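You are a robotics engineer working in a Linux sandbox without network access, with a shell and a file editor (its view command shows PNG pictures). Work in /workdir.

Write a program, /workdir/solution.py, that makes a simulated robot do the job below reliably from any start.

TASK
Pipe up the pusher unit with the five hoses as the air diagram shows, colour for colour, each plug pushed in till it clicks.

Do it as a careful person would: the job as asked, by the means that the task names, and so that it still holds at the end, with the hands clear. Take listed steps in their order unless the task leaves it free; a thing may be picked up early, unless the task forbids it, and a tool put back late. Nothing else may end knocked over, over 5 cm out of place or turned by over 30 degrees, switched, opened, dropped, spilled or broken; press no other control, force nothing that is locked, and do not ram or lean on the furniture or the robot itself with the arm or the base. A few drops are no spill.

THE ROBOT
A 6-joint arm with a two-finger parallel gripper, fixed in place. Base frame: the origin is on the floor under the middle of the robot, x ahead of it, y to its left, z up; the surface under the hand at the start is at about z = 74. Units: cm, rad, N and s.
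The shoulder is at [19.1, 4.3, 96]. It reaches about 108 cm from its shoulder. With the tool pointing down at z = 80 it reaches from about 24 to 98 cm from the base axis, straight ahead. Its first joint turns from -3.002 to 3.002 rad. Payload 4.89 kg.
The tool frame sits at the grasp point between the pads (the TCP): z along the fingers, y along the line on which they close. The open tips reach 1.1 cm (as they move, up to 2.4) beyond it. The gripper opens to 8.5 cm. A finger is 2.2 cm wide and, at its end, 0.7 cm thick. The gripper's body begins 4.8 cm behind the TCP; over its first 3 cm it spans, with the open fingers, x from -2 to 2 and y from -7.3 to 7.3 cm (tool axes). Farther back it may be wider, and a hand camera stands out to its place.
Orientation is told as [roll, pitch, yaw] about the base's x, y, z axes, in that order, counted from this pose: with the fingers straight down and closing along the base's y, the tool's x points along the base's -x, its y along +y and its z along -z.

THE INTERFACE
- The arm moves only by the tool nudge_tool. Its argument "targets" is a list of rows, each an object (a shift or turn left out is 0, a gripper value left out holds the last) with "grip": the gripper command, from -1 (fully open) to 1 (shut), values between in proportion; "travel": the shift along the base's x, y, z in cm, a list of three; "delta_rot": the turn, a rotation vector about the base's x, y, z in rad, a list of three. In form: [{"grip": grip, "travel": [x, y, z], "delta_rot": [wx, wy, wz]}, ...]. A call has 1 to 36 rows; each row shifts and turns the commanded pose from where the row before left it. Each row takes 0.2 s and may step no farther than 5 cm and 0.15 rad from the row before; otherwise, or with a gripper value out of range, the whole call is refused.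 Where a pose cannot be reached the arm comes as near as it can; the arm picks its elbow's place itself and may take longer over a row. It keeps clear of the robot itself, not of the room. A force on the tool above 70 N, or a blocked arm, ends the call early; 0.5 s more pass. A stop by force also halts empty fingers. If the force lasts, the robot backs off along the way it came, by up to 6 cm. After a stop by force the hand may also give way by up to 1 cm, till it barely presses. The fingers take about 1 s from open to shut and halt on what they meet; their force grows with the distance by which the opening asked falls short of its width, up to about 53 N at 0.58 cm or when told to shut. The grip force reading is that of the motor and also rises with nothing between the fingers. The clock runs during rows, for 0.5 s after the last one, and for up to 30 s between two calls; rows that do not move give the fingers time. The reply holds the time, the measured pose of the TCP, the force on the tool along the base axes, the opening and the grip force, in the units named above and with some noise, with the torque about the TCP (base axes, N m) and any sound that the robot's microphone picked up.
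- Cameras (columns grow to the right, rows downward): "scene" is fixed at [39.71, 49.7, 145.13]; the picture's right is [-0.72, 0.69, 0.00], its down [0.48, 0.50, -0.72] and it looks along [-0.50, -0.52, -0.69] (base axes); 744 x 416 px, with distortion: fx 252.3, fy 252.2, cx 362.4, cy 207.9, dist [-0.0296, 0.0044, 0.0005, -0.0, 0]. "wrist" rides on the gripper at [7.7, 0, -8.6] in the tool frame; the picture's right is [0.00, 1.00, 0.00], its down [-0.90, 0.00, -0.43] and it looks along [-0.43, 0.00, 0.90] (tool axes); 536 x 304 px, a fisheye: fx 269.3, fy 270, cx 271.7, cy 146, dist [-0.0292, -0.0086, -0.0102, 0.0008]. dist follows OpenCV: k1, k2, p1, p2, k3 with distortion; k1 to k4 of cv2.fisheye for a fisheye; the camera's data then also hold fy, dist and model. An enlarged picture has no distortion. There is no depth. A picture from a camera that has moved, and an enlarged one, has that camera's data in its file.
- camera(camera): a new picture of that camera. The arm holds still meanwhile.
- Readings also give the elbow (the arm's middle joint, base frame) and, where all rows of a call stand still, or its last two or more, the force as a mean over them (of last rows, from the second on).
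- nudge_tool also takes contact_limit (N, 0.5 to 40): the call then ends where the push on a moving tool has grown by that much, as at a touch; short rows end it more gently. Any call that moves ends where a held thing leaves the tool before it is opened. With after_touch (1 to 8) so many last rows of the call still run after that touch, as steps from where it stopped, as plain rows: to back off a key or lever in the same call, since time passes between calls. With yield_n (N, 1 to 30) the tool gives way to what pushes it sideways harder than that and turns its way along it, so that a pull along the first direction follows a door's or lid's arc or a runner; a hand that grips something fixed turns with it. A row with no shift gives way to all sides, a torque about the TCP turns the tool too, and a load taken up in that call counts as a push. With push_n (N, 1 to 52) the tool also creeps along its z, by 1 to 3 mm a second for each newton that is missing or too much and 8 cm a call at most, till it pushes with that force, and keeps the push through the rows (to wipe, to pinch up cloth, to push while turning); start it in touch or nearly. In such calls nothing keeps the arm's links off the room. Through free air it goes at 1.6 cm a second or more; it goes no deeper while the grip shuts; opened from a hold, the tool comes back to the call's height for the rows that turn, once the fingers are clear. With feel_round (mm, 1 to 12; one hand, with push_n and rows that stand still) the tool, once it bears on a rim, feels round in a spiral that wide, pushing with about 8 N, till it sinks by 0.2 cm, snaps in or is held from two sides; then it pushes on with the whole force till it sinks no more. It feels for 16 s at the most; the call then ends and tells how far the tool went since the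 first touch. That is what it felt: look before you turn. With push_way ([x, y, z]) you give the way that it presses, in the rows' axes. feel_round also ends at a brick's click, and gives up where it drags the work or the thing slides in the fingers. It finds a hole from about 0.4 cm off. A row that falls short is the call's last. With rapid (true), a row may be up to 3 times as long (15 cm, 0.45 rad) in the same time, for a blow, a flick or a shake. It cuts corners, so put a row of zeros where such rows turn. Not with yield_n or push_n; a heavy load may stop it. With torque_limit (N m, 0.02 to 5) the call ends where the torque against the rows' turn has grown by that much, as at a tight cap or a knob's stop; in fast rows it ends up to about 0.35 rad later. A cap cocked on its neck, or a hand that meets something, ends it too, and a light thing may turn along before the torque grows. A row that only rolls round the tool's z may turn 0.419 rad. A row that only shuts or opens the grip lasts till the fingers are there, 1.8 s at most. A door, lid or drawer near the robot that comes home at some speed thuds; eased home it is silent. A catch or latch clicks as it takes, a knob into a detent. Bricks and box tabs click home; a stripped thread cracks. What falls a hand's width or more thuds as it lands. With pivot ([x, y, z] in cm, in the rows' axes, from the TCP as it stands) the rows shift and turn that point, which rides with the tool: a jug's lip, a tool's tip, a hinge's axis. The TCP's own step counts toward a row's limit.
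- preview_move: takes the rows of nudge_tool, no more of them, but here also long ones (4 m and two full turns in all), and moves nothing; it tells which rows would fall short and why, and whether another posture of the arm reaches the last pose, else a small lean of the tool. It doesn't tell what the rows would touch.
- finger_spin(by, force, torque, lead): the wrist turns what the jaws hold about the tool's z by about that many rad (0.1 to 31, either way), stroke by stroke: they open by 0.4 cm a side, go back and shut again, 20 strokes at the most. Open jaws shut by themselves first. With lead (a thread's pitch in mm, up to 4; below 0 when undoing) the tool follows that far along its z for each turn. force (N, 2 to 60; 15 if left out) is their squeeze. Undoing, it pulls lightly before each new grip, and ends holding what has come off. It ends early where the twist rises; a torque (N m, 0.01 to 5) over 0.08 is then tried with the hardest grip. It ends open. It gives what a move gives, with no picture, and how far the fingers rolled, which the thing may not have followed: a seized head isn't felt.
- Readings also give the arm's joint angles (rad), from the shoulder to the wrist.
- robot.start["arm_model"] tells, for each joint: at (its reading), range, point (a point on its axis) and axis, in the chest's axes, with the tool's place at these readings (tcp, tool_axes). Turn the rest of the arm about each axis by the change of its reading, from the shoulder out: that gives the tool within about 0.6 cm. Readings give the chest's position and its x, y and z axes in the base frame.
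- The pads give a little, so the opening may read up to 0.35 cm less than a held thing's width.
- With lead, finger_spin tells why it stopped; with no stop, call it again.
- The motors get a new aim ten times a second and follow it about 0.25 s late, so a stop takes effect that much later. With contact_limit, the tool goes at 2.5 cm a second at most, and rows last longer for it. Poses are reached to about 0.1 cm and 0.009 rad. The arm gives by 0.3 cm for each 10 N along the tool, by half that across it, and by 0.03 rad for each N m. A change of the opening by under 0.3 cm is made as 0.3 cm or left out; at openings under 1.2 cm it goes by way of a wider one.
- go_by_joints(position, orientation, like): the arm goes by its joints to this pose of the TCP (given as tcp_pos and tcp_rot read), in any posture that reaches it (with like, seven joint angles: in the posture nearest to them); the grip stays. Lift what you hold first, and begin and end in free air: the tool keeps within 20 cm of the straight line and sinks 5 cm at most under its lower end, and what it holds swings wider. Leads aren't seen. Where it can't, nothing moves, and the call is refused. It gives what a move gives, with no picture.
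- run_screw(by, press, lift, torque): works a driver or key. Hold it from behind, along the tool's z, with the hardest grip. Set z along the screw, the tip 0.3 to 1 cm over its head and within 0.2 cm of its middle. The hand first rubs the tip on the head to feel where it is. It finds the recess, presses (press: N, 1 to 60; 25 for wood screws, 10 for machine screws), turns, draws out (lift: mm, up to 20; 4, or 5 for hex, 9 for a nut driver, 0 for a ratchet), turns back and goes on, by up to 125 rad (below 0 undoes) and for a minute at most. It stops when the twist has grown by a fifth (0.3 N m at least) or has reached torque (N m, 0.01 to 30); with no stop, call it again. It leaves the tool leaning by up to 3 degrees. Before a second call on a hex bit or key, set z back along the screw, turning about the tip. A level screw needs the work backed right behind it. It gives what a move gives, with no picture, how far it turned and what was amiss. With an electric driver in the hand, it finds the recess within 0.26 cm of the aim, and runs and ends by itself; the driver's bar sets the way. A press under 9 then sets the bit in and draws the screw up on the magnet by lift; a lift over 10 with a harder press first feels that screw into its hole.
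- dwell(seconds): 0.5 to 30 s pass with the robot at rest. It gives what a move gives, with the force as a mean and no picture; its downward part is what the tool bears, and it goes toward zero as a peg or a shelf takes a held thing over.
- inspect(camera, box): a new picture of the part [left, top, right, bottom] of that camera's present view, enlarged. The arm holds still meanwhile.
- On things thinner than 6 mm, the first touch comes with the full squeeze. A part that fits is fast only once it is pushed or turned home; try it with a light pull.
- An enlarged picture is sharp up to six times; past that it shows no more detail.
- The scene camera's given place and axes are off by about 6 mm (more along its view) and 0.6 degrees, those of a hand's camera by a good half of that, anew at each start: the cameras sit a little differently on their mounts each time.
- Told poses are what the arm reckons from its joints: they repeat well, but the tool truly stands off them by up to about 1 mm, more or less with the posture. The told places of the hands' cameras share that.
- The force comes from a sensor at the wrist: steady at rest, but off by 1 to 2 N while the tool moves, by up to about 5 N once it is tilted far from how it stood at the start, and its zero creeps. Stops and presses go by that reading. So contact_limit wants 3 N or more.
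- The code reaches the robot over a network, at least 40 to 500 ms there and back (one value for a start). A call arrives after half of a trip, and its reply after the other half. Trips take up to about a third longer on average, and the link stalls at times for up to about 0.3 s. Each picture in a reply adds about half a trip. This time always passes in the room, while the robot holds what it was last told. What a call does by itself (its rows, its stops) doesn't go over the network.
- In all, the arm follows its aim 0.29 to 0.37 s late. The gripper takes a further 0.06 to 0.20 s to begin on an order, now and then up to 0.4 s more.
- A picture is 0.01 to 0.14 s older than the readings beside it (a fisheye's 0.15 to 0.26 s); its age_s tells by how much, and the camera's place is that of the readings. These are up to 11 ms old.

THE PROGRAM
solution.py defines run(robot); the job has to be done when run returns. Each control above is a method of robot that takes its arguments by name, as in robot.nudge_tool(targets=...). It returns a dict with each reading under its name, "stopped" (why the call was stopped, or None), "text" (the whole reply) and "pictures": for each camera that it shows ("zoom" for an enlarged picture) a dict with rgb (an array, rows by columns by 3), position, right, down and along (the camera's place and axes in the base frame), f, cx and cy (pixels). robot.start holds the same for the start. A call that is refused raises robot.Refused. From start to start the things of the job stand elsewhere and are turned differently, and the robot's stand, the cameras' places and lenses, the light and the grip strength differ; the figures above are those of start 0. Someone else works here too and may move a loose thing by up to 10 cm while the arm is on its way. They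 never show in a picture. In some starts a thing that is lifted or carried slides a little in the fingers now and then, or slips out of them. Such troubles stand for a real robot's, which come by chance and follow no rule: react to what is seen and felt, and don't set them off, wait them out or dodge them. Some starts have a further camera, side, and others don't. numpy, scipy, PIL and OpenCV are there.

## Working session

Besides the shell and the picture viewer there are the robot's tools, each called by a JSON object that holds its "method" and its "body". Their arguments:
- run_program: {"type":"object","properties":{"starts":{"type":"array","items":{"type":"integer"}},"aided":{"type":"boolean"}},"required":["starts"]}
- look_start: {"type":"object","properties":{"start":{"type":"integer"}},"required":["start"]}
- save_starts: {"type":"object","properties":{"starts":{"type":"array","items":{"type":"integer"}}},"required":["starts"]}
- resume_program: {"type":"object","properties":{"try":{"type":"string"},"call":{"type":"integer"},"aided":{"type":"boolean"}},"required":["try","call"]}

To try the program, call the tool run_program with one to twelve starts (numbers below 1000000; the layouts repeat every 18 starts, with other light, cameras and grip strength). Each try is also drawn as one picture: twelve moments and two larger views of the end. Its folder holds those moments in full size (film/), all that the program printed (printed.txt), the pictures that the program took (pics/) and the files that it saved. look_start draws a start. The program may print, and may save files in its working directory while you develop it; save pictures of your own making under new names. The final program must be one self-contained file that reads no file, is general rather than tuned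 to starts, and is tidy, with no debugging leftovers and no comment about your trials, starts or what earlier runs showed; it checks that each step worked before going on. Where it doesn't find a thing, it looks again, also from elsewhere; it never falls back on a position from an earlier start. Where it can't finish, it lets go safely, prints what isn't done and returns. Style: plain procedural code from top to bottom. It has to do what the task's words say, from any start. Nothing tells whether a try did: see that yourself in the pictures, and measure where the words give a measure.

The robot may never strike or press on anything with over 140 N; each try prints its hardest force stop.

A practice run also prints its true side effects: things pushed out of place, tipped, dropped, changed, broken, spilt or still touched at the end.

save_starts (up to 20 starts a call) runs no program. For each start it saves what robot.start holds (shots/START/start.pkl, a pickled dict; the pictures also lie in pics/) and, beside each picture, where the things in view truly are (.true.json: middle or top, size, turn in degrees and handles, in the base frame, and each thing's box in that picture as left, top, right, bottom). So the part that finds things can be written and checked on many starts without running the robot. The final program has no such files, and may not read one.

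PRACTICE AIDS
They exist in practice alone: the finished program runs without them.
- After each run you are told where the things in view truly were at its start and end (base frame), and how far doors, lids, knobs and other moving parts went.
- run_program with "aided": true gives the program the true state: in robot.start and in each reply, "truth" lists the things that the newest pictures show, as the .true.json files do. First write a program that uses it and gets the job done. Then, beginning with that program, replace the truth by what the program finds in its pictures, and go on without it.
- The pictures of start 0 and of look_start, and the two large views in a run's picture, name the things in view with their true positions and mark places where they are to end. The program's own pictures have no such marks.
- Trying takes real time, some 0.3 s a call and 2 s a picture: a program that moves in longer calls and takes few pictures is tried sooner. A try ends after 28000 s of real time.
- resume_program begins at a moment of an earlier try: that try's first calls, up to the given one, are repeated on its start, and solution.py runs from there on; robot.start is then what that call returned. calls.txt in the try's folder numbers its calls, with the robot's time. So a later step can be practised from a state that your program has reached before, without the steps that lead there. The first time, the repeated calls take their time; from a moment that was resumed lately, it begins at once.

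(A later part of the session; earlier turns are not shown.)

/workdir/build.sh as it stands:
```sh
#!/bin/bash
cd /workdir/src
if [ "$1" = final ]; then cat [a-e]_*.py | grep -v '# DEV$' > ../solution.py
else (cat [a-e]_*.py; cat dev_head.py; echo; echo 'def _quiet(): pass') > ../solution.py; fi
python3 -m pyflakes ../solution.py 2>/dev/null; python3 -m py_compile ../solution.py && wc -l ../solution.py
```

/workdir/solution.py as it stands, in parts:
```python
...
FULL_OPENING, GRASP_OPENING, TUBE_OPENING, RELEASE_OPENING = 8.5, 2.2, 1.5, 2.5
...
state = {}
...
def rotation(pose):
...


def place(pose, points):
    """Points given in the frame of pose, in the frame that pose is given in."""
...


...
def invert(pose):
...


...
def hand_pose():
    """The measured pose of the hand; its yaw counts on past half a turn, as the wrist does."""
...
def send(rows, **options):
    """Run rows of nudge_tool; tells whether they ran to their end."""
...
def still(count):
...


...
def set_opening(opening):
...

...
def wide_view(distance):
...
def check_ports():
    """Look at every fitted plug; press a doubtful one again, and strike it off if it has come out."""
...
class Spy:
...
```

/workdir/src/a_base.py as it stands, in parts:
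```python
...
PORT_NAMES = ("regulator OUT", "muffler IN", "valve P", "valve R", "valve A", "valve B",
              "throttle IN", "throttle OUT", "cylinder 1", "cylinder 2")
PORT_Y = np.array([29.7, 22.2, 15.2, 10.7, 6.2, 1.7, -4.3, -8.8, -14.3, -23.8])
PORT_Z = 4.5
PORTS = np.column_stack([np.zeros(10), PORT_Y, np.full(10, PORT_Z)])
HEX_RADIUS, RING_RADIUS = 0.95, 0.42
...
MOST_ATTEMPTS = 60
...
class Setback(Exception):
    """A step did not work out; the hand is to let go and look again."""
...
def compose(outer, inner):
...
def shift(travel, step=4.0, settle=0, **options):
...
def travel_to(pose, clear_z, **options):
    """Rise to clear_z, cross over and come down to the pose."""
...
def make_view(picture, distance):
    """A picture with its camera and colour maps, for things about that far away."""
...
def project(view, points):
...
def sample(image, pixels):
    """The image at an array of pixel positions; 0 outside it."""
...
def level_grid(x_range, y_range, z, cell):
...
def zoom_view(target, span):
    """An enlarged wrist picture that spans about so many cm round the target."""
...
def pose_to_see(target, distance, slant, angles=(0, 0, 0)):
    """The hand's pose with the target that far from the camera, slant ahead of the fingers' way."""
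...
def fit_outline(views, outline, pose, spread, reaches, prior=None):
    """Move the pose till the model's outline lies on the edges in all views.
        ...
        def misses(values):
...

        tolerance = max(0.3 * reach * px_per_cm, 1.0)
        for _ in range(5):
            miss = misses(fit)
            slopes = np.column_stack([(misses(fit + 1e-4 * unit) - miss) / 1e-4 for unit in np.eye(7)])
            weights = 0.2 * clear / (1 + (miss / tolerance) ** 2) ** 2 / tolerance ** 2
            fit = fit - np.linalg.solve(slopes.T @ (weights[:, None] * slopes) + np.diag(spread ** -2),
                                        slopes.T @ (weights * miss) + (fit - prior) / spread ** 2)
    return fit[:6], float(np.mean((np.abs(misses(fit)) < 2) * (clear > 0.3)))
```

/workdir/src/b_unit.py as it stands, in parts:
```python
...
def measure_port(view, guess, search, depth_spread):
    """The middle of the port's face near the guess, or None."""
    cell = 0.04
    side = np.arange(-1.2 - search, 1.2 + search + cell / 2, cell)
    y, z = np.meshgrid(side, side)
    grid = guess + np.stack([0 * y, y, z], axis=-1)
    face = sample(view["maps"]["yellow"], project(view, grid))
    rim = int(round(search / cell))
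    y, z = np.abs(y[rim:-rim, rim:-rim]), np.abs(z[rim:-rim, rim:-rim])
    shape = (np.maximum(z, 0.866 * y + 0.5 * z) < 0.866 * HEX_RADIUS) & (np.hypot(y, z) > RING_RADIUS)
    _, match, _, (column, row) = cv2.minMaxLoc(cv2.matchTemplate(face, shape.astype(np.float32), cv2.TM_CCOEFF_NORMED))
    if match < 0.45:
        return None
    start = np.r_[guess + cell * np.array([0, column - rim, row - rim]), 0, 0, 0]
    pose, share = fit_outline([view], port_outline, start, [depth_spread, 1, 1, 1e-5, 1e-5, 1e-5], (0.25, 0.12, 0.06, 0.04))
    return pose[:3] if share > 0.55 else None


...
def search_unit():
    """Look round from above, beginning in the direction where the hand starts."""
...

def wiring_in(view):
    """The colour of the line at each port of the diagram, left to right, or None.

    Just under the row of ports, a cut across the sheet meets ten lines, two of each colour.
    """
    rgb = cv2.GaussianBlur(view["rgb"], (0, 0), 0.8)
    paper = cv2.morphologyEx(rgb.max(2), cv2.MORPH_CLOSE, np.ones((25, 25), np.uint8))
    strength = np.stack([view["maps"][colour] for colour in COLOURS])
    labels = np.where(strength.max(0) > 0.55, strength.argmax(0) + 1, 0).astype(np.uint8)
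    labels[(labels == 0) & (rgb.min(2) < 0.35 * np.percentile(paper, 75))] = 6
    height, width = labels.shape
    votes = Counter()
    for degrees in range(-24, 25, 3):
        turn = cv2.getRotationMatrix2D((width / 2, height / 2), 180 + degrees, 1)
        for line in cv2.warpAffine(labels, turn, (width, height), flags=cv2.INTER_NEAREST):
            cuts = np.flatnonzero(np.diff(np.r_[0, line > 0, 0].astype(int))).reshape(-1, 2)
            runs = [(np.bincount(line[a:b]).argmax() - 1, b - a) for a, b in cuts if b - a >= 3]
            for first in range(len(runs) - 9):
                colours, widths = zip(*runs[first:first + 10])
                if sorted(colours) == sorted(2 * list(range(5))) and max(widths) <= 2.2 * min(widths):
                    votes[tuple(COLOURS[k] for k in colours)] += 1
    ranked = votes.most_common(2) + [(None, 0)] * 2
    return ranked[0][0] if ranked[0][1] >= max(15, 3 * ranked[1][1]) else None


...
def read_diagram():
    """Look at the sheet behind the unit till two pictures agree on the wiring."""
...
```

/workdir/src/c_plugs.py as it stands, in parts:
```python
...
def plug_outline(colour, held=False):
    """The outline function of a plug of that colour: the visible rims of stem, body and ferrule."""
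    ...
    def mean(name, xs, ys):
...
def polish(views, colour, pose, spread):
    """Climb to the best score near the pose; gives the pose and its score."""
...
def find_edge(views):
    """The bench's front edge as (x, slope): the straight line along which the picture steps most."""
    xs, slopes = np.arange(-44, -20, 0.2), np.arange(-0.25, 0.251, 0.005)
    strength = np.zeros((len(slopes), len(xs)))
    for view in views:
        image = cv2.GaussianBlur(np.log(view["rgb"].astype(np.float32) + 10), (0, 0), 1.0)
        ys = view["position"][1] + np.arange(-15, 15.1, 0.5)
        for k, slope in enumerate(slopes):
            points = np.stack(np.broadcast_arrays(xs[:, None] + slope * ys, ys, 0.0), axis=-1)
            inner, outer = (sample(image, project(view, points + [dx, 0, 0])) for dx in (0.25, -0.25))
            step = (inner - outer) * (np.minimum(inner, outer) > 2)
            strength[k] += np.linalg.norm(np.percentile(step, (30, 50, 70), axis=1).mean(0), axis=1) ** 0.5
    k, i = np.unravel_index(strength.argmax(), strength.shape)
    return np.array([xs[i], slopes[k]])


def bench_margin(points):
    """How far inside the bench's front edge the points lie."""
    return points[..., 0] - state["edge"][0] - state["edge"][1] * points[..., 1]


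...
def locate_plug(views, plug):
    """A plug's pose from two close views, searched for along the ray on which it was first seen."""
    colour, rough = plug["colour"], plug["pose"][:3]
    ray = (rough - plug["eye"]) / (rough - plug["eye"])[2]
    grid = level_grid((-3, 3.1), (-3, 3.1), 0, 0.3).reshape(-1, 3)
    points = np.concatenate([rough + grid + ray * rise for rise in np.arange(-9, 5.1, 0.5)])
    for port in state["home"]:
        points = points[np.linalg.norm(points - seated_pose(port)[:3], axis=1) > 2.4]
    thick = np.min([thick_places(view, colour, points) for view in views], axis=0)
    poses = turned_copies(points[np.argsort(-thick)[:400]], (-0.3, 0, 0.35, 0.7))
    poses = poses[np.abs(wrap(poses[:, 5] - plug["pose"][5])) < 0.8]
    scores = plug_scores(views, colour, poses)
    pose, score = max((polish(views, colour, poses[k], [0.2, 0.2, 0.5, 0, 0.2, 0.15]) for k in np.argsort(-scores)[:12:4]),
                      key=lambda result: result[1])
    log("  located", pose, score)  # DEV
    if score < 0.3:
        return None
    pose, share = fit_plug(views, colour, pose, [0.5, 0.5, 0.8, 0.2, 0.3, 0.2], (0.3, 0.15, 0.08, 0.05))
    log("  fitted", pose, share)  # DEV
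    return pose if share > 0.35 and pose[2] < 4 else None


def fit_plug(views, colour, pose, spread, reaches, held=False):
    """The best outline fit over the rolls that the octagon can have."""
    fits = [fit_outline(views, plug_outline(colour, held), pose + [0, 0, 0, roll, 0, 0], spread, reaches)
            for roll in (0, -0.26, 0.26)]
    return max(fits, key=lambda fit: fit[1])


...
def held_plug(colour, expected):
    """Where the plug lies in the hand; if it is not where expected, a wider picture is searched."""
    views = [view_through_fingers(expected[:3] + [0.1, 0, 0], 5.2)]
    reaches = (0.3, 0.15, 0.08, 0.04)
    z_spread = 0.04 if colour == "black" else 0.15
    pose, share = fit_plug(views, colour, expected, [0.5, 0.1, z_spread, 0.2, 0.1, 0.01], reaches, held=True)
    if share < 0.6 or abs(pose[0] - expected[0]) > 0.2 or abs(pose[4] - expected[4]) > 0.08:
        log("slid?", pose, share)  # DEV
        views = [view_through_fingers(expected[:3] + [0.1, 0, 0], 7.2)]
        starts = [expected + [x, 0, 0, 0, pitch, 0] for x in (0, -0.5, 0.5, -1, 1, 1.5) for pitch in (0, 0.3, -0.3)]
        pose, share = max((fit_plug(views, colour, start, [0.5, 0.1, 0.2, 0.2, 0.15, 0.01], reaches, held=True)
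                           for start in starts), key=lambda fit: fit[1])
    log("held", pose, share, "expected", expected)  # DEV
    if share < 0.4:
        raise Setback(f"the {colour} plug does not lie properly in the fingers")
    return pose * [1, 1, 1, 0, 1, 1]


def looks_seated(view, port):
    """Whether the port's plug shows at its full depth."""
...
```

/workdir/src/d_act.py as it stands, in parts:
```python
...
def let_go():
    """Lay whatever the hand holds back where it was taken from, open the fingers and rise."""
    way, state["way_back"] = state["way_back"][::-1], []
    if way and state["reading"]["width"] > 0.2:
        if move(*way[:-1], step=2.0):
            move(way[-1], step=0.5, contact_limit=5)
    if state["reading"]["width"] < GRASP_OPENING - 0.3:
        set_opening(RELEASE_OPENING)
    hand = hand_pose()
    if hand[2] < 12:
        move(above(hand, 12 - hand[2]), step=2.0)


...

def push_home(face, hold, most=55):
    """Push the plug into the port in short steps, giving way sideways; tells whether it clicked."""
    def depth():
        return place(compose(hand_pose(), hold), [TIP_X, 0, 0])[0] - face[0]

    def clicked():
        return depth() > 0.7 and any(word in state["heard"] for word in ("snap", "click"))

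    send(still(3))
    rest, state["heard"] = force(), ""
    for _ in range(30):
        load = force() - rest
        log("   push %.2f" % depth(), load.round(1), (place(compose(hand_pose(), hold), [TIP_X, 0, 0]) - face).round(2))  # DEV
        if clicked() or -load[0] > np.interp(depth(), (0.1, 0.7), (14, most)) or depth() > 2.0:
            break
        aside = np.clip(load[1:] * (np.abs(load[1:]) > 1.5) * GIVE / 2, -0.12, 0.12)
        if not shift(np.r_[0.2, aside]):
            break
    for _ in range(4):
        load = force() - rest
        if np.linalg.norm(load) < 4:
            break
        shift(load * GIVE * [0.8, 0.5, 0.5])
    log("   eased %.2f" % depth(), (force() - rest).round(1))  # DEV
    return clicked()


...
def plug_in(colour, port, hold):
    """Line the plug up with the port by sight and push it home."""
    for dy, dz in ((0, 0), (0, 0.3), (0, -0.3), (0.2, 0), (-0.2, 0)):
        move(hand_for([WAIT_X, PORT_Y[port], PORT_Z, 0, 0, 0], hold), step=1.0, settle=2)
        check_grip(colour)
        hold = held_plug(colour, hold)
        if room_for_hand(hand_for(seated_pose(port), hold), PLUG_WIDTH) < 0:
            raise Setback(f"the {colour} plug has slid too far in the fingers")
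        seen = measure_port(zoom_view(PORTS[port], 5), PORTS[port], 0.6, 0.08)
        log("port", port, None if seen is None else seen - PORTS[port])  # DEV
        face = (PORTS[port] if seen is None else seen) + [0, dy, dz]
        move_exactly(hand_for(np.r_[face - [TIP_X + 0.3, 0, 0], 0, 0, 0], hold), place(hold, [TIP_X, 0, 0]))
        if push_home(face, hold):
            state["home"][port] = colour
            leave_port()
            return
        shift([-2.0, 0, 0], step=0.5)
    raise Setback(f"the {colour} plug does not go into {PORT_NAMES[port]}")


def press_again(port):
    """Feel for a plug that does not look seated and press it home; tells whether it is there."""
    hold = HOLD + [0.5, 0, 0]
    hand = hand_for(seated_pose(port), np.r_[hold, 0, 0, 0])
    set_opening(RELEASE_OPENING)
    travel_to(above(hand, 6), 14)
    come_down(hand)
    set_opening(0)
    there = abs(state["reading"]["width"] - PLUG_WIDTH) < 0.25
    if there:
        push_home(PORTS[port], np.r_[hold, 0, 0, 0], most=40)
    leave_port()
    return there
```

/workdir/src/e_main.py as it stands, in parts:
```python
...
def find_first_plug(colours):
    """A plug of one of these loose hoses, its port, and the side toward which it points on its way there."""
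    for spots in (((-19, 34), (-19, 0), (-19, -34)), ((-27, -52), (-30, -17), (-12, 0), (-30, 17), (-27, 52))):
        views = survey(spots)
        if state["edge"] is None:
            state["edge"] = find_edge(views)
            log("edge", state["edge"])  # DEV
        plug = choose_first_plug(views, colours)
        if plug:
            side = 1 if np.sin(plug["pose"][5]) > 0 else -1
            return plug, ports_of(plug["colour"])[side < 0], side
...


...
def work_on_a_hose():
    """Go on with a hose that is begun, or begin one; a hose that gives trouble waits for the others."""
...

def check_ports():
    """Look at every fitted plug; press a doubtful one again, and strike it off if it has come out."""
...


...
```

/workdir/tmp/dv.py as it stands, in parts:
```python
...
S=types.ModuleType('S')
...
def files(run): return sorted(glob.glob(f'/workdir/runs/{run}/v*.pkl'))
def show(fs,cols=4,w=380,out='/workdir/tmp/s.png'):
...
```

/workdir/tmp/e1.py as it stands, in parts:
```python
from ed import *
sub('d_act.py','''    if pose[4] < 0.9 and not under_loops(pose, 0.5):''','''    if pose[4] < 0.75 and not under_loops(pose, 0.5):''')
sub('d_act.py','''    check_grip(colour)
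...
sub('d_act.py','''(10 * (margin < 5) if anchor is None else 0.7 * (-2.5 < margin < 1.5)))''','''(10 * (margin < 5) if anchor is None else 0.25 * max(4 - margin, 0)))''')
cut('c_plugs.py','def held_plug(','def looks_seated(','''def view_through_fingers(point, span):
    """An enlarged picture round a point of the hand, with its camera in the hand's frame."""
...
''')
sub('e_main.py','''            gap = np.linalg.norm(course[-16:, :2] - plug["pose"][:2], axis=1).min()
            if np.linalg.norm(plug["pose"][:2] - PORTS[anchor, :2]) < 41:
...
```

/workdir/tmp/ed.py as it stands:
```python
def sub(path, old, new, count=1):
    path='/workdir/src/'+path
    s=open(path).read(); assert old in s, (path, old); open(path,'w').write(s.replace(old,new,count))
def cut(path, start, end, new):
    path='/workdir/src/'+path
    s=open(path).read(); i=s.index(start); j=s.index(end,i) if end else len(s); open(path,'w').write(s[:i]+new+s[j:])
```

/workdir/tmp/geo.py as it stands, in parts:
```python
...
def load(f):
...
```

View /workdir/tmp/s.png

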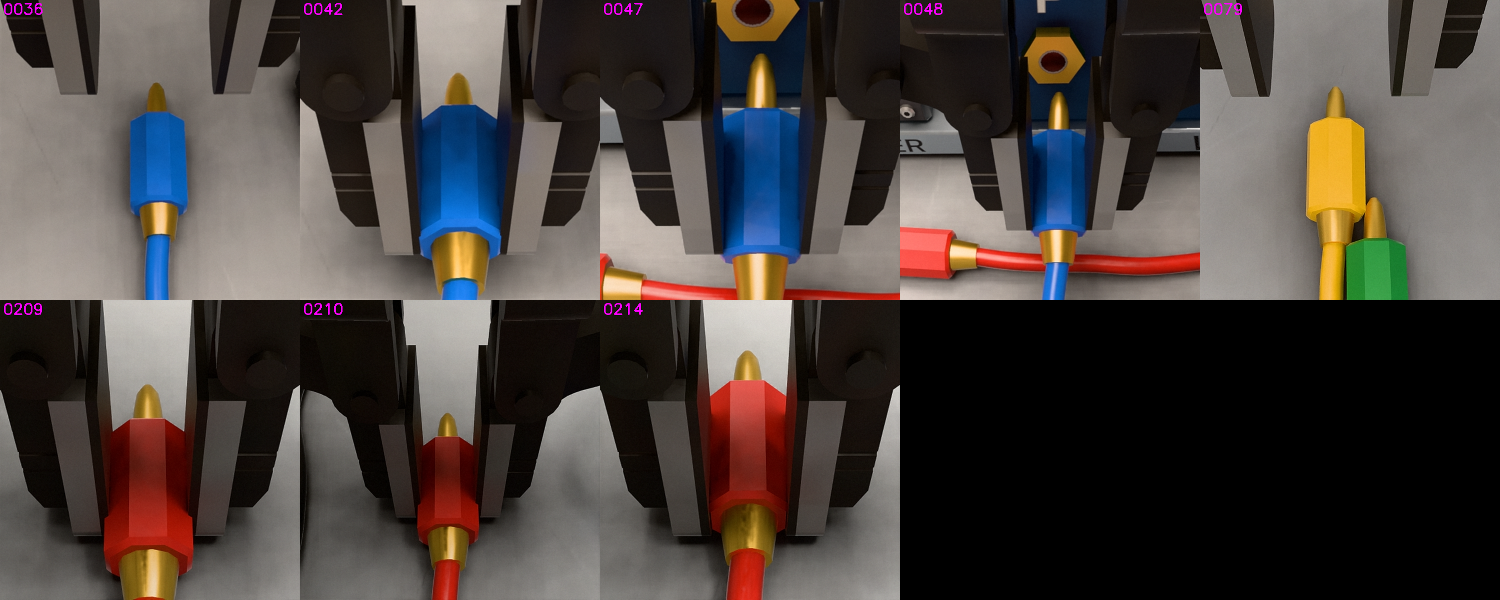

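```bash
cd /workdir && sed -n '80,87p' runs/013_start20/calls.txt | cut -c1-260; grep -al thud runs/*/log.txt; python3 tmp/dv.py 013_start20 71 90 4 330
```

```text
80 145.9 s preview_move
81 148.0 s nudge_tool
82 150.5 s nudge_tool
83 156.6 s nudge_tool
84 158.7 s nudge_tool
85 162.8 s nudge_tool
86 163.2 s inspect
87 167.0 s nudge_tool
runs/013_start20/log.txt
```

View /workdir/tmp/s.png

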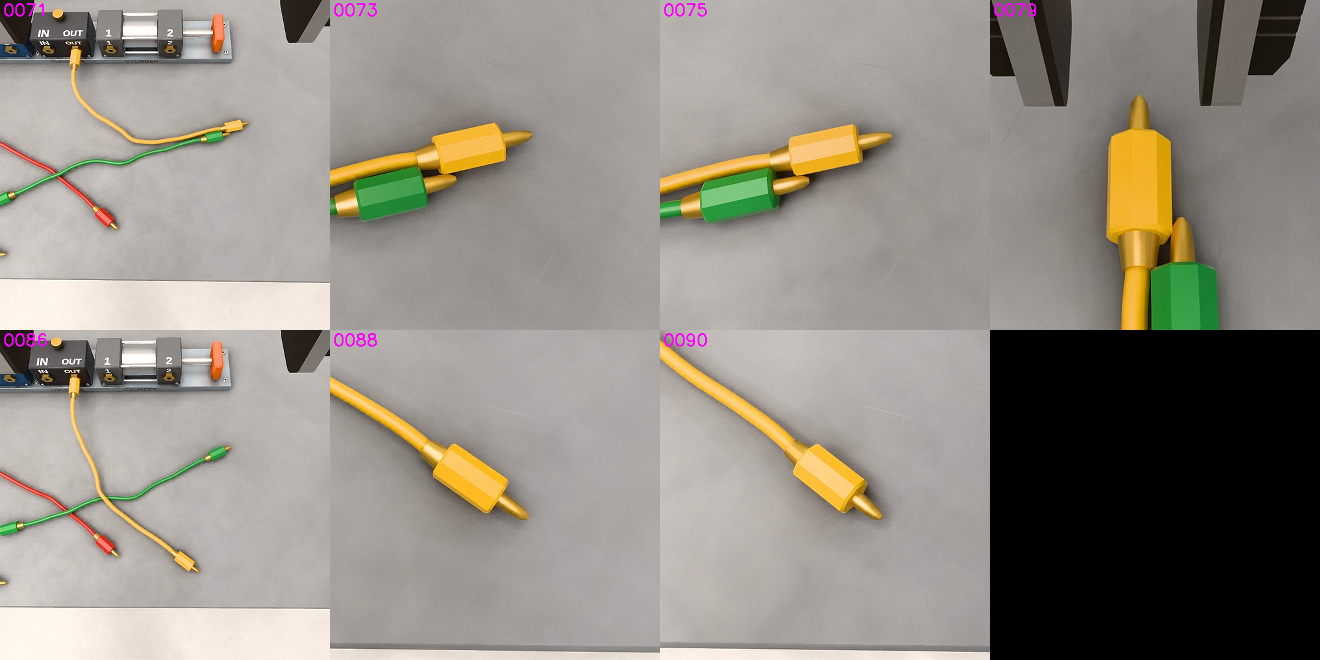

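```bash
cd /workdir/tmp && cat > e2.py <<'EOF'
from ed import *
sub('d_act.py','''    if state["reading"]["width"] < GRASP_OPENING - 0.3:
        set_opening(RELEASE_OPENING)
''','''    if state["reading"]["width"] < FULL_OPENING / 2:
        set_opening(max(RELEASE_OPENING, state["reading"]["width"] + 0.7))
''')
EOF
python3 e2.py && cd .. && ./build.sh && grep -a frame runs/013_start14/log.txt | cut -c1-260 && tail -3 runs/013_start14/calls.txt && cat >> solution.py <<'EOF'

def run(robot):
    robot = Spy(robot)
    state.update(robot=robot, reading=robot.start, frame=np.zeros(6), mount=np.zeros(6), edge=np.array([-30,0]),
                 heard="", home={}, failed=[], troubles=Counter(), way_back=[])
    send(still(2))
    lens, to_hand = wide_view(40), invert(hand_pose())
    state["lens"] = dict(lens, position=place(to_hand, lens["position"]), axes=rotation(to_hand) @ lens["axes"])
    d = pickle.load(open('/workdir/runs/013_start14/v0495.pkl','rb')) if False else None
    state["frame"], state["mount"] = np.array(FRAME), np.array(MOUNT)
    state["wiring"] = ('blue','black','blue','black','red','green','red','yellow','green','yellow')
    state["home"] = dict(enumerate(state["wiring"]))
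    for port in (0, 3, 7, 9):
        print(port, press_again(port), state["reading"]["tcp_pos"])
    check_ports()
    print(len(state["home"]))
EOF
python3 - <<'EOF'
import pickle,glob
d=pickle.load(open(sorted(glob.glob('/workdir/runs/013_start14/v*.pkl'))[-1],'rb'))
open('/workdir/solution.py','a').write(f"\nFRAME={d['frame'].tolist()}\nMOUNT={d['mount'].tolist()}\n")
EOF
```

```text
1320 ../solution.py
[22 32s] frame [52.471, -45.602, 74.021, 0.0, 0.0, -0.884] [0.107, -0.446, -0.219, 0.001, 0.001, 0.0] ('blue', 'black', 'blue', 'black', 'red', 'green', 'red', 'yellow', 'green', 'yellow')
493 657.0 s inspect
494 660.1 s nudge_tool
495 660.2 s inspect
```

{"method": "resume_program", "body": {"try": "013_start14", "call": 494, "aided": true}}

```text
start 14: the program ran to its end; ended at 852 s after 159 calls; force stops 0; side effects: none; picture: runs/014_start14/film.png
truly, at the start (base frame, cm): blue hose middle [56.3, -28.7, 74.4]; blue hose plug middle [67.4, -16.1, 74.7], turned -41.0 degrees; blue hose plug middle [45.3, -41.3, 74.7], turned -41.0 degrees; black hose middle [51.8, -11.7, 74.4]; black hose plug middle [61.7, 1.8, 74.7], turned -36.0 degrees; black hose plug middle [41.9, -25.2, 74.7], turned -36.0 degrees; red hose middle [47.1, -35.5, 74.4]; red hose plug middle [57.3, -22.3, 74.7], turned -38.0 degrees; red hose plug middle [36.9, -48.8, 74.7], turned -37.0 degrees; green hose middle [19.9, -45.3, 74.4]; green hose plug middle [31.5, -33.2, 74.7], turned -44.0 degrees; green hose plug middle [8.4, -57.5, 74.7], turned -44.0 degrees; yellow hose middle [26.1, -54.0, 74.4]; yellow hose plug middle [34.4, -39.5, 74.7], turned -29.0 degrees; yellow hose plug middle [17.9, -68.7, 74.7], turned -30.0 degrees; pusher unit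 middle [54.9, -48.4, 78.8], turned -141.0 degrees
truly, at the end (base frame, cm): blue hose middle [63.2, -24.3, 77.4]; blue hose plug middle [74.5, -25.7, 78.5], turned -136.0 degrees; blue hose plug middle [63.5, -35.2, 78.5], turned 45.0 degrees; black hose middle [58.4, -28.0, 77.7]; black hose plug middle [68.8, -30.6, 78.5], turned -138.0 degrees; black hose plug middle [60.1, -38.2, 78.5], turned 44.0 degrees; red hose middle [46.7, -38.1, 77.4]; red hose plug middle [56.7, -41.1, 78.5], turned -138.0 degrees; red hose plug middle [48.8, -48.0, 78.5], turned 45.0 degrees; green hose middle [41.6, -43.2, 77.9]; green hose plug middle [53.3, -44.1, 78.5], turned -137.0 degrees; green hose plug middle [41.2, -54.5, 78.5], turned 41.0 degrees; yellow hose middle [33.9, -49.7, 77.5]; yellow hose plug middle [45.4, -50.9, 78.5], turned -138.0 degrees; yellow hose plug middle [34.1, -60.7, 78.5], turned 41.0 degrees; pusher unit middle [55.2, -48.8, 78.8], turned -139.0 degrees
0 True [74.06, -25.05, 87.48]
3 True [59.35, -37.09, 87.47]
7 True [44.29, -49.38, 87.49]
9 True [33.02, -59.59, 87.48]
10
```

```bash
cd /workdir && ./build.sh && grep -a push runs/014_start14/log.txt | awk '{print $4,$5}' | tr -d '[,' | tr '\n' ';' | cut -c1-900; echo
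cat > tmp/t_m.py <<'EOF'
import sys,glob,pickle,numpy as np,os
for d in sorted(sum([glob.glob(f'/workdir/runs/{r}_start*') for r in sys.argv[1:]],[])):
    fs=sorted(glob.glob(d+'/v*.pkl')); unit=[]; first={}; ev=[]
    log=open(d+'/log.txt',errors='ignore').read().splitlines()
    g=next((int(l[1:].split()[0]) for l in log if ' grasp ' in l or 'SHIFT' in l),999)
    for f in fs:
        t=pickle.load(open(f,'rb'))['truth'] or []; n=int(f[-8:-4])
        for o in t:
            if o['name']=='pusher unit': unit.append(np.r_[o['centre'][:2],o['yaw']])
            elif n<g and o['name'].endswith('hose'):
                p=np.array(o['centre']); 
                if o['name'] in first and np.linalg.norm(p-first[o['name']])>0.7: ev.append((n,o['name'],round(float(np.linalg.norm(p-first[o['name']])),1)))
                first[o['name']]=p
    unit=np.array(unit); print(os.path.basename(d),'unit range',np.ptp(unit,axis=0).round(2) if len(unit) else None,ev, sorted({o['name'] for f in fs[:16] for o in (pickle.load(open(f,'rb'))['truth'] or []) if 'hose' not in o['name']}))
EOF
python3 tmp/t_m.py 009 010 012 013
```

```text
1320 ../solution.py
1.27 0.0;1.28 -5.0;1.28 -11.5;1.39 -14.8;1.39 -18.4;1.39 -24.1;1.40 -29.8;1.40 -34.6;1.41 -37.6;1.41 -41.8;1.32 0.0;1.32 -2.7;1.32 -9.7;1.32 -17.2;1.37 -21.5;1.37 -25.5;1.38 -29.9;1.39 -36.7;1.39 -41.5;1.29 0.0;1.29 -7.6;1.29 -12.2;1.29 -19.1;1.29 -22.2;1.29 -27.9;1.29 -34.2;1.32 -39.6;1.34 -42.5;1.30 0.0;1.30 -5.3;1.30 -12.3;1.30 -16.5;1.31 -23.0;1.31 -28.6;1.33 -34.9;1.33 -37.9;1.58 -36.2;1.79 -37.7;1.93 -36.5;2.13 -37.2;1.27 0.0;1.27 -5.5;1.27 -9.0;1.27 -15.9;1.28 -21.7;1.26 -27.7;1.27 -34.0;1.29 -36.5;1.32 -40.7;1.29 0.0;1.29 -6.7;1.29 -10.6;1.29 -17.5;1.30 -24.5;1.30 -28.9;1.32 -34.7;1.33 -38.7;1.42 -41.9;1.28 0.0;1.28 -3.7;1.27 -9.4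;1.28 -16.9;1.29 -24.0;1.30 -26.6;1.30 -32.2;1.32 -38.3;1.53 -37.7;1.72 -38.6;1.92 -38.5;2.08 -38.7;

009_start0 unit range [0. 0. 0.] [] ['pusher unit']
009_start1 unit range [0. 0. 0.] [] ['pusher unit']
009_start2 unit range [0. 0. 0.] [] ['pusher unit']
010_start1 unit range [0. 0. 0.] [] ['pusher unit']
010_start3 unit range [0. 0. 0.] [] ['pusher unit']
010_start4 unit range [0. 0. 0.] [] ['pusher unit']
010_start5 unit range [0. 0. 0.] [] ['pusher unit']
010_start6 unit range [0. 0. 0.] [] ['pusher unit']
010_start7 unit range [0. 0. 0.] [] ['pusher unit']
012_start1 unit range [0. 0. 0.] [] ['pusher unit']
012_start10 unit range [0. 0. 0.] [] ['pusher unit']
012_start11 unit range [0. 0. 0.] [] ['pusher unit']
012_start12 unit range [0. 0. 0.] [] ['pusher unit']
012_start8 unit range [0. 0. 0.] [] ['blue roller', 'pusher unit']
012_start9 unit range [0.1 0.  0. ] [] ['pusher unit']
013_start13 unit range [0. 0. 0.] [] ['pusher unit']
013_start14 unit range [0. 0. 0.] [] ['pusher unit']
013_start15 unit range [0. 0. 0.] [] ['pusher unit']
013_start16 unit range [0. 0. 0.] [] ['air diagram', 'pusher unit']
013_start17 unit range [0. 0. 0.] [] ['pusher unit']
013_start18 unit range [0. 0. 0.] [] ['pusher unit']
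013_start20 unit range [0. 0. 0.] [] ['pusher unit']
```

```bash
cd /workdir && cat > tmp/t_f.py <<'EOF'
import re,glob,ast,numpy as np
rows=[]
for d in sorted(glob.glob('/workdir/runs/01[023]_start*')):
    cur=[];port=None;hold=None;off=None
    for l in open(d+'/log.txt',errors='ignore'):
        m=re.search(r'\] port (\d) (.*)',l)
        if m: port=int(m.group(1)); off=ast.literal_eval(m.group(2)); cur=[]
        m=re.search(r'\] held (\[.*?\])',l)
        if m: hold=ast.literal_eval(m.group(1))
        m=re.search(r'push (\S+) (\[.*?\]) (\[.*?\])',l)
        if m: cur.append([float(m.group(1))]+ast.literal_eval(m.group(2))+ast.literal_eval(m.group(3)))
        if 'eased' in l and cur:
            a=np.array(cur); rows.append((d[14:],port,-a[:,1].min(),a,off,hold))
pk=np.array([r[2] for r in rows]); po=np.array([r[1] for r in rows])
print(len(rows),np.percentile(pk,[0,10,50,90,99,100]))
for p in range(10): print(p,pk[po==p].mean().round(1),pk[po==p].max(),end=' | ')
off=np.array([r[4] for r in rows if r[4]]); print('\nport offsets',off.min(0),off.max(0),off.std(0),'none',sum(r[4] is None for r in rows))
for r in sorted(rows,key=lambda r:-r[2])[:5]+sorted(rows,key=lambda r:r[2])[:2]:
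    print(r[0],r[1],' '.join(f'{x[0]:.2f}:{-x[1]:.0f}({x[2]:.0f},{x[3]:.0f})' for x in r[3]))
EOF
python3 tmp/t_f.py
```

```text
182 [15.8   18.2   23.25  29.08  35.309 36.5  ]
0 25.2 36.5 | 1 22.9 31.3 | 2 25.4 36.2 | 3 22.5 33.4 | 4 22.1 27.3 | 5 23.4 31.2 | 6 23.7 32.3 | 7 23.4 33.1 | 8 23.1 31.8 | 9 23.8 30.0 | 
port offsets [-0.003 -0.032 -0.097] [0.042 0.085 0.098] [0.00858586 0.019037   0.03047073] none 1
013_start16 0 -0.33:-0(0,0) -0.09:1(0,1) 0.09:0(0,0) 0.27:3(-0,1) 0.32:5(-2,0) 0.41:8(-1,1) 0.68:6(0,1) 0.69:12(-1,3) 0.78:15(-2,4) 0.87:20(-3,4) 0.87:24(-2,3) 0.96:25(-3,2) 1.16:26(-1,2) 1.16:30(-3,2) 1.17:36(-2,2) 1.41:36(-1,2)
013_start18 2 -0.34:-0(0,0) -0.13:0(0,-0) 0.06:0(0,0) 0.27:1(0,-0) 0.34:4(-2,1) 0.42:8(-0,2) 0.51:11(-2,3) 0.75:10(0,-1) 0.81:14(-0,1) 0.83:18(-0,1) 0.90:22(-0,2) 0.99:25(-1,3) 1.01:31(-1,4) 1.02:36(-3,4) 1.37:30(-0,0)
013_start15 2 -0.26:-0(0,0) -0.05:-0(-0,0) 0.11:0(-0,0) 0.27:3(0,-1) 0.31:6(-1,-1) 0.45:10(-0,2) 0.60:10(-0,-1) 0.71:13(-0,-0) 0.77:18(-1,1) 0.79:23(-1,4) 0.93:24(-0,2) 0.96:30(-0,4) 0.97:35(-1,3) 1.32:30(-1,1)
012_start9 0 -0.33:-0(0,0) -0.14:0(-0,-0) 0.06:0(-0,0) 0.28:1(-1,1) 0.37:5(-0,2) 0.50:8(-1,1) 0.63:7(-1,0) 0.76:10(-2,2) 0.80:13(0,3) 0.91:18(-1,4) 0.99:21(0,2) 1.23:20(0,3) 1.23:26(-1,1) 1.24:32(-2,3) 1.38:34(-1,3)
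010_start6 3 -0.35:-0(0,0) -0.15:-0(0,0) 0.05:0(-0,-0) 0.24:2(-1,1) 0.31:4(-2,2) 0.40:8(-2,2) 0.65:8(-0,2) 0.71:11(-1,1) 0.72:16(-1,3) 0.82:20(-3,2) 0.91:24(-2,2) 0.91:29(-2,4) 0.93:33(-0,3) 1.37:28(-1,2)
010_start5 1 -0.28:-0(0,0) -0.14:-0(0,0) 0.06:0(0,0) 0.26:1(-1,-1) 0.40:4(-0,-2) 0.53:6(-0,-1) 0.69:5(-1,-1) 0.79:8(-1,-0) 0.89:13(-2,2) 0.95:16(-1,1) 1.19:15(-2,-0) 1.39:15(-1,0)
013_start18 6 -0.37:-0(0,0) -0.15:0(-0,-0) 0.05:0(-0,0) 0.25:1(-0,1) 0.35:3(-0,1) 0.47:6(0,2) 0.66:6(0,1) 0.79:10(0,3) 0.87:14(0,4) 0.93:16(0,3) 1.08:16(-1,2) 1.31:15(1,2)
```

```bash
cd /workdir/tmp && cat > e3.py <<'EOF'
from ed import *
sub('b_unit.py','''def wiring_in(view):''','''def view_of_unit():
    """A wide view of the whole unit, always from the same place in its frame."""
    travel_to(pose_to_see(np.array([4.0, 1.0, TOP_Z]), 48, 0.2, (0, -0.25, 0)), 16, settle=2, opening=FULL_OPENING)
    return wide_view(48)


def match_unit(view, guess, cell, reach, turns):
    """The pose near the guess at which the unit's top looks most as it did at first, and how much so."""
    def laid_flat(source, pose, margin):
        grid = level_grid((0.5 - margin, 8 + margin), (-32 - margin, 34 + margin), TOP_Z, cell)
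        return sample(source["rgb"], project(source, place(pose, grid)))

    template, matches = laid_flat(state["portrait"], np.zeros(6), 0), []
    for turn in turns:
        pose = guess + [0, 0, 0, 0, 0, turn]
        scores = cv2.matchTemplate(laid_flat(view, pose, reach), template, cv2.TM_CCOEFF_NORMED)
        _, match, _, (column, row) = cv2.minMaxLoc(scores)
        matches.append((compose(pose, np.r_[row * cell - reach, column * cell - reach, 0, 0, 0, 0]), match))
    return max(matches, key=lambda found: found[1])


def follow_unit():
    """The unit is not bolted down: see whether it has moved, and move the frame along with it."""
    for _ in range(5):
        view = view_of_unit()
        moved, _ = match_unit(view, np.zeros(6), 0.3, 12, np.linspace(-0.5, 0.5, 101))
        moved, match = match_unit(view, moved, 0.05, 0.5, np.linspace(-0.012, 0.012, 13))
        log("unit", moved, match)  # DEV
        if match < 0.4:
            break
        if np.linalg.norm(moved[:2]) + 30 * abs(moved[5]) < 0.15:
            return
        state["frame"] = compose(state["frame"], moved)
    raise Setback("the pusher unit is not where it was")


def wiring_in(view):''')
sub('a_base.py','PORT_Z = 4.5\n','PORT_Z, TOP_Z = 4.5, 7.5\n')
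sub('c_plugs.py','''    """The bench's front edge as (x, slope): the straight line along which the picture steps most."""''',
 '''    """The bench's front edge, where the picture steps most along a line, as a base pose with x inward."""''')
sub('c_plugs.py','''    return np.array([xs[i], slopes[k]])''','''    return compose(state["frame"], np.r_[xs[i], 0, 0, 0, 0, -np.arctan(slopes[k])])''')
sub('c_plugs.py','''    return points[..., 0] - state["edge"][0] - state["edge"][1] * points[..., 1]''',
 '''    return place(compose(invert(state["edge"]), state["frame"]), points[..., :3])[..., 0]''')
sub('e_main.py','''log("edge", state["edge"])''','''log("edge", compose(invert(state["frame"]), state["edge"]))''')
sub('d_act.py','def push_home(face, hold, most=55):','def push_home(face, hold, most=45):')
sub('d_act.py','or depth() > 2.0:','or depth() > 1.8:')
sub('d_act.py','''        face = (PORTS[port] if seen is None else seen) + [0, dy, dz]
''','''        if seen is not None and np.linalg.norm(seen - PORTS[port]) > 0.3:
            raise Setback("the pusher unit has moved")
        face = (PORTS[port] if seen is None else seen) + [0, dy, dz]
''')
sub('d_act.py','''        shift([-2.0, 0, 0], step=0.5)
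''','''        shift([-2.5, 0, 0], step=0.5)
        if seen is None:
            break
''')
sub('d_act.py','most=40)','most=28)')
cut('e_main.py','def check_ports():',None,'''def doubtful_ports():
    """Look at every fitted plug; gives the ports whose plug does not show at its full depth."""
    doubtful = []
    for ports in ((0, 1), (2, 3, 4), (5, 6), (7, 8), (9,)):
        target = PORTS[list(ports)].mean(0) - [1.5, 0, 0]
        travel_to(pose_to_see(target, 27, 0.25), 14, settle=2, opening=FULL_OPENING)
        view = zoom_view(target, 13)
        doubtful += [port for port in ports if not looks_seated(view, port)]
    return doubtful


def fit_all_hoses():
    """Work till all plugs are home and look so; gives the ports of which that is not sure."""
    doubtful, pressed = [], Counter()
    for _ in range(MOST_ATTEMPTS):
        try:
            follow_unit()
            if len(state["home"]) < len(PORTS):
                work_on_a_hose()
                continue
            doubtful = doubtful_ports()
            if all(pressed[port] >= 2 for port in doubtful):
                break
            for port in doubtful:
                log("PRESS", port)  # DEV
                pressed[port] += 1
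                if not press_again(port):
                    del state["home"][port]
        except (Setback, state["robot"].Refused) as setback:
            log("SETBACK", setback)  # DEV
            let_go()
            if state["troubles"].total() > 20: break  # DEV
    return [port for port in range(len(PORTS)) if port in doubtful or port not in state["home"]]


def run(robot):
    robot = Spy(robot)  # DEV
    state.update(robot=robot, reading=robot.start, frame=np.zeros(6), mount=np.zeros(6), edge=None,
                 heard="", home={}, failed=[], troubles=Counter(), way_back=[])
    lens, to_hand = make_view(robot.start["pictures"]["wrist"], 40), invert(hand_pose())
    state["lens"] = dict(lens, position=place(to_hand, lens["position"]), axes=rotation(to_hand) @ lens["axes"])
    try:
        search_unit()
        state["portrait"] = view_of_unit()
        state["wiring"] = read_diagram()
    except (Setback, robot.Refused) as setback:
        print("Not done, no hose is fitted:", setback)
        return
    log("frame", state["frame"], state["mount"], state["wiring"])  # DEV
    missing = [f"{state['wiring'][port]} at {PORT_NAMES[port]}" for port in fit_all_hoses()]
    let_go()
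    log("END", len(state["home"]), "setbacks", len(state["failed"]))  # DEV
    print("Not plugged in, or not seen to be: " + ", ".join(missing) if missing else "All five hoses are plugged in.")
''')
EOF
python3 e3.py && cd .. && ./build.sh && grep -a -B2 'port . None' runs/01*/log.txt | cut -c1-200 && cp solution.py tmp/good.py && cat >> solution.py <<'EOF'

def run(robot):
    robot = Spy(robot)
    state.update(robot=robot, reading=robot.start, frame=np.zeros(6), mount=np.zeros(6), edge=None,
                 heard="", home={}, failed=[], troubles=Counter(), way_back=[])
    send(still(2))
    lens, to_hand = wide_view(40), invert(hand_pose())
    state["lens"] = dict(lens, position=place(to_hand, lens["position"]), axes=rotation(to_hand) @ lens["axes"])
    state["frame"], state["mount"] = np.array(FRAME), np.array(MOUNT)
    state["edge"] = compose(state["frame"], np.array([-30.,0,0,0,0,0]))
    state["wiring"] = ('blue','black','blue','black','red','green','red','yellow','green','yellow')
    state["home"] = dict(enumerate(state["wiring"]))
    state["portrait"] = view_of_unit()
    for off in ((0,0,0),(0.4,0.2,0.01),(-7,7,0.2),(5,-8,-0.3)):
        state["frame"] = compose(np.array(FRAME), np.array([off[0],off[1],0,0,0,off[2]]))
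        t=_time.process_time(); follow_unit()
        print(off, compose(invert(np.array(FRAME)), state["frame"]).round(3), round(_time.process_time()-t,1))
    global push_home
    ph = push_home
    push_home = lambda face, hold, most: ph(face - [-0.6,0,0], hold, 60)
    press_again(9)
    print("doubt before", doubtful_ports())
    follow_unit(); print(compose(invert(np.array(FRAME)), state["frame"]).round(3))
    print("doubt after", doubtful_ports())
EOF
python3 - <<'EOF'
import pickle,glob
d=pickle.load(open(sorted(glob.glob('/workdir/runs/013_start14/v*.pkl'))[-1],'rb'))
open('/workdir/solution.py','a').write(f"\nFRAME={d['frame'].tolist()}\nMOUNT={d['mount'].tolist()}\n")
EOF
```

```text
1369 ../solution.py
runs/013_start20/log.txt-[193 351s] held [0.447, -0.005, -1.797, 0.22, -0.006, -0.001] 0.985 expected [0.443, -0.0, -1.817, 0.0, 0.003, -0.0]
runs/013_start20/log.txt-[198 361s] held [0.355, -0.083, -1.788, 0.197, -0.007, -0.007] 0.953 expected [0.447, -0.005, -1.797, 0.0, -0.006, -0.001]
runs/013_start20/log.txt:[199 361s] port 8 None
```

{"method": "resume_program", "body": {"try": "013_start14", "call": 494, "aided": true}}

```text
start 14: the program ran to its end; ended at 750 s after 70 calls; force stops 0; side effects: none; picture: runs/015_start14/film.png
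truly, at the start (base frame, cm): blue hose middle [56.3, -28.7, 74.4]; blue hose plug middle [67.4, -16.1, 74.7], turned -41.0 degrees; blue hose plug middle [45.3, -41.3, 74.7], turned -41.0 degrees; black hose middle [51.8, -11.7, 74.4]; black hose plug middle [61.7, 1.8, 74.7], turned -36.0 degrees; black hose plug middle [41.9, -25.2, 74.7], turned -36.0 degrees; red hose middle [47.1, -35.5, 74.4]; red hose plug middle [57.3, -22.3, 74.7], turned -38.0 degrees; red hose plug middle [36.9, -48.8, 74.7], turned -37.0 degrees; green hose middle [19.9, -45.3, 74.4]; green hose plug middle [31.5, -33.2, 74.7], turned -44.0 degrees; green hose plug middle [8.4, -57.5, 74.7], turned -44.0 degrees; yellow hose middle [26.1, -54.0, 74.4]; yellow hose plug middle [34.4, -39.5, 74.7], turned -29.0 degrees; yellow hose plug middle [17.9, -68.7, 74.7], turned -30.0 degrees; pusher unit middle [54.9, -48.4, 78.8], turned -141.0 degrees
truly, at the end (base frame, cm): blue hose middle [63.2, -24.2, 77.4]; blue hose plug middle [74.5, -25.6, 78.5], turned -137.0 degrees; blue hose plug middle [63.5, -35.1, 78.5], turned 45.0 degrees; black hose middle [58.4, -27.9, 77.7]; black hose plug middle [68.9, -30.6, 78.5], turned -138.0 degrees; black hose plug middle [60.1, -38.1, 78.5], turned 44.0 degrees; red hose middle [46.7, -38.0, 77.4]; red hose plug middle [56.7, -41.0, 78.5], turned -138.0 degrees; red hose plug middle [48.7, -47.8, 78.5], turned 44.0 degrees; green hose middle [41.5, -43.0, 77.9]; green hose plug middle [53.3, -43.9, 78.5], turned -137.0 degrees; green hose plug middle [41.1, -54.3, 78.5], turned 41.0 degrees; yellow hose middle [33.8, -49.4, 77.5]; yellow hose plug middle [45.3, -50.8, 78.5], turned -136.0 degrees; yellow hose plug middle [33.9, -60.5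, 78.5], turned 41.0 degrees; pusher unit middle [55.1, -48.7, 78.8], turned -139.0 degrees
(0, 0, 0) [0. 0. 0. 0. 0. 0.] 1.1
(0.4, 0.2, 0.01) [-0.05  0.    0.    0.    0.    0.  ] 2.0
(-7, 7, 0.2) [-0.05  0.    0.    0.    0.   -0.  ] 3.1
(5, -8, -0.3) [-0.031  0.001  0.     0.     0.     0.   ] 3.2
doubt before [0, 5, 6, 7, 8, 9]
[ 0.321 -0.091  0.     0.     0.     0.02 ]
doubt after []
```

```bash
cd /workdir && ./build.sh && python3 - <<'EOF'
import sys; sys.path.insert(0,'/workdir/tmp')
from dv import *
fs=['/workdir/runs/013_start20/v0198.pkl','/workdir/runs/013_start20/v0199.pkl','/workdir/runs/015_start14/'+sorted(os.listdir('/workdir/runs/015_start14'))[-1]]
fs[2]=files('015_start14')[1]
show(fs,3,400)
v=view(fs[1],13)
for search in (0.6,0.3): print(S.measure_port(v,S.PORTS[8],search,0.08))
EOF
```

```text
1369 ../solution.py
None
[  0.029 -14.293   4.524]
```

View /workdir/tmp/s.png

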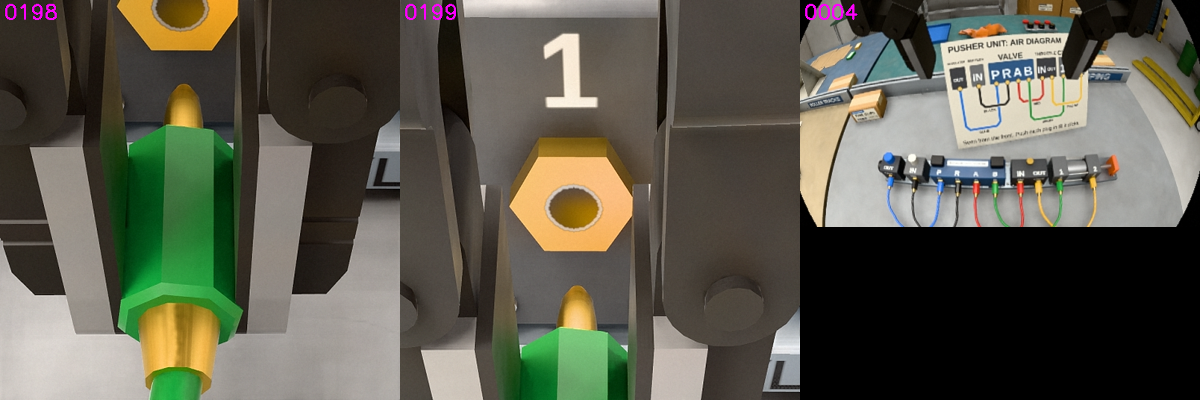

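```bash
cd /workdir/tmp && cat > e4.py <<'EOF'
from ed import *
sub('b_unit.py','''    if match < 0.45:
        return None
    start = np.r_[guess + cell * np.array([0, column - rim, row - rim]), 0, 0, 0]
    pose, share = fit_outline([view], port_outline, start, [depth_spread, 1, 1, 1e-5, 1e-5, 1e-5], (0.25, 0.12, 0.06, 0.04))
    return''','''    starts = [guess] + [guess + cell * np.array([0, column - rim, row - rim])] * (match > 0.45)
    spread, reaches = [depth_spread, 1, 1, 1e-5, 1e-5, 1e-5], (0.25, 0.12, 0.06, 0.04)
    pose, share = best_fit(fit_outline([view], port_outline, np.r_[start, 0, 0, 0], spread, reaches) for start in starts)
    return''')
sub('a_base.py','''    return fit[:6], float(np.mean((np.abs(misses(fit)) < 2) * (clear > 0.3)))
''','''    return fit[:6], float(np.mean((np.abs(misses(fit)) < 2) * (clear > 0.3)))


def best_fit(fits):
    """Of several (pose, merit) pairs, the one with the highest merit."""
    return max(fits, key=lambda fit: fit[1])
''')
sub('b_unit.py','return max(matches, key=lambda found: found[1])','return best_fit(matches)')
sub('c_plugs.py','''    pose, score = max((polish(views, colour, poses[k], [0.2, 0.2, 0.5, 0, 0.2, 0.15]) for k in np.argsort(-scores)[:12:4]),
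                      key=lambda result: result[1])
''','''    pose, score = best_fit(polish(views, colour, poses[k], [0.2, 0.2, 0.5, 0, 0.2, 0.15]) for k in np.argsort(-scores)[:12:4])
''')
sub('c_plugs.py','''    fits = [fit_outline(views, plug_outline(colour, held), pose + [0, 0, 0, roll, 0, 0], spread, reaches)
            for roll in (0, -0.26, 0.26)]
    return max(fits, key=lambda fit: fit[1])
''','''    return best_fit(fit_outline(views, plug_outline(colour, held), pose + [0, 0, 0, roll, 0, 0], spread, reaches)
                    for roll in (0, -0.26, 0.26))
''')
sub('c_plugs.py','''        pose, share = max((fit_plug(views, colour, start, [0.5, 0.1, 0.2, 0.2, 0.15, 0.01], reaches, held=True)
                           for start in starts), key=lambda fit: fit[1])
''','''        pose, share = best_fit(fit_plug(views, colour, start, [0.5, 0.1, 0.2, 0.2, 0.15, 0.01], reaches, held=True)
                               for start in starts)
''')
EOF
python3 e4.py && cat > t_port.py <<'EOF'
from dv import *
import re,ast
out=[]
for d in sorted(glob.glob('/workdir/runs/01[023]_start*')):
    for l in open(d+'/log.txt',errors='ignore'):
        m=re.match(r'\[(\d+) .*\] port (\d) (.*)',l)
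        if m:
            v=view(f'{d}/v{int(m.group(1)):04d}.pkl',15); p=int(m.group(2)); r=S.measure_port(v,S.PORTS[p],0.6,0.08); old=ast.literal_eval(m.group(3))
            if r is None or old is None: print(d,l.strip(),r)
            else: out.append(np.r_[r-S.PORTS[p],r-S.PORTS[p]-old])
out=np.array(out); print(len(out),np.abs(out).max(0),out.std(0))
EOF
python3 t_port.py; cd .. && ./build.sh
```

```text
/workdir/runs/013_start20 [199 361s] port 8 None [  0.031 -14.293   4.522]
181 [0.043 0.085 0.097 0.002 0.001 0.002] [0.009 0.019 0.03  0.    0.    0.   ]
1371 ../solution.py
```

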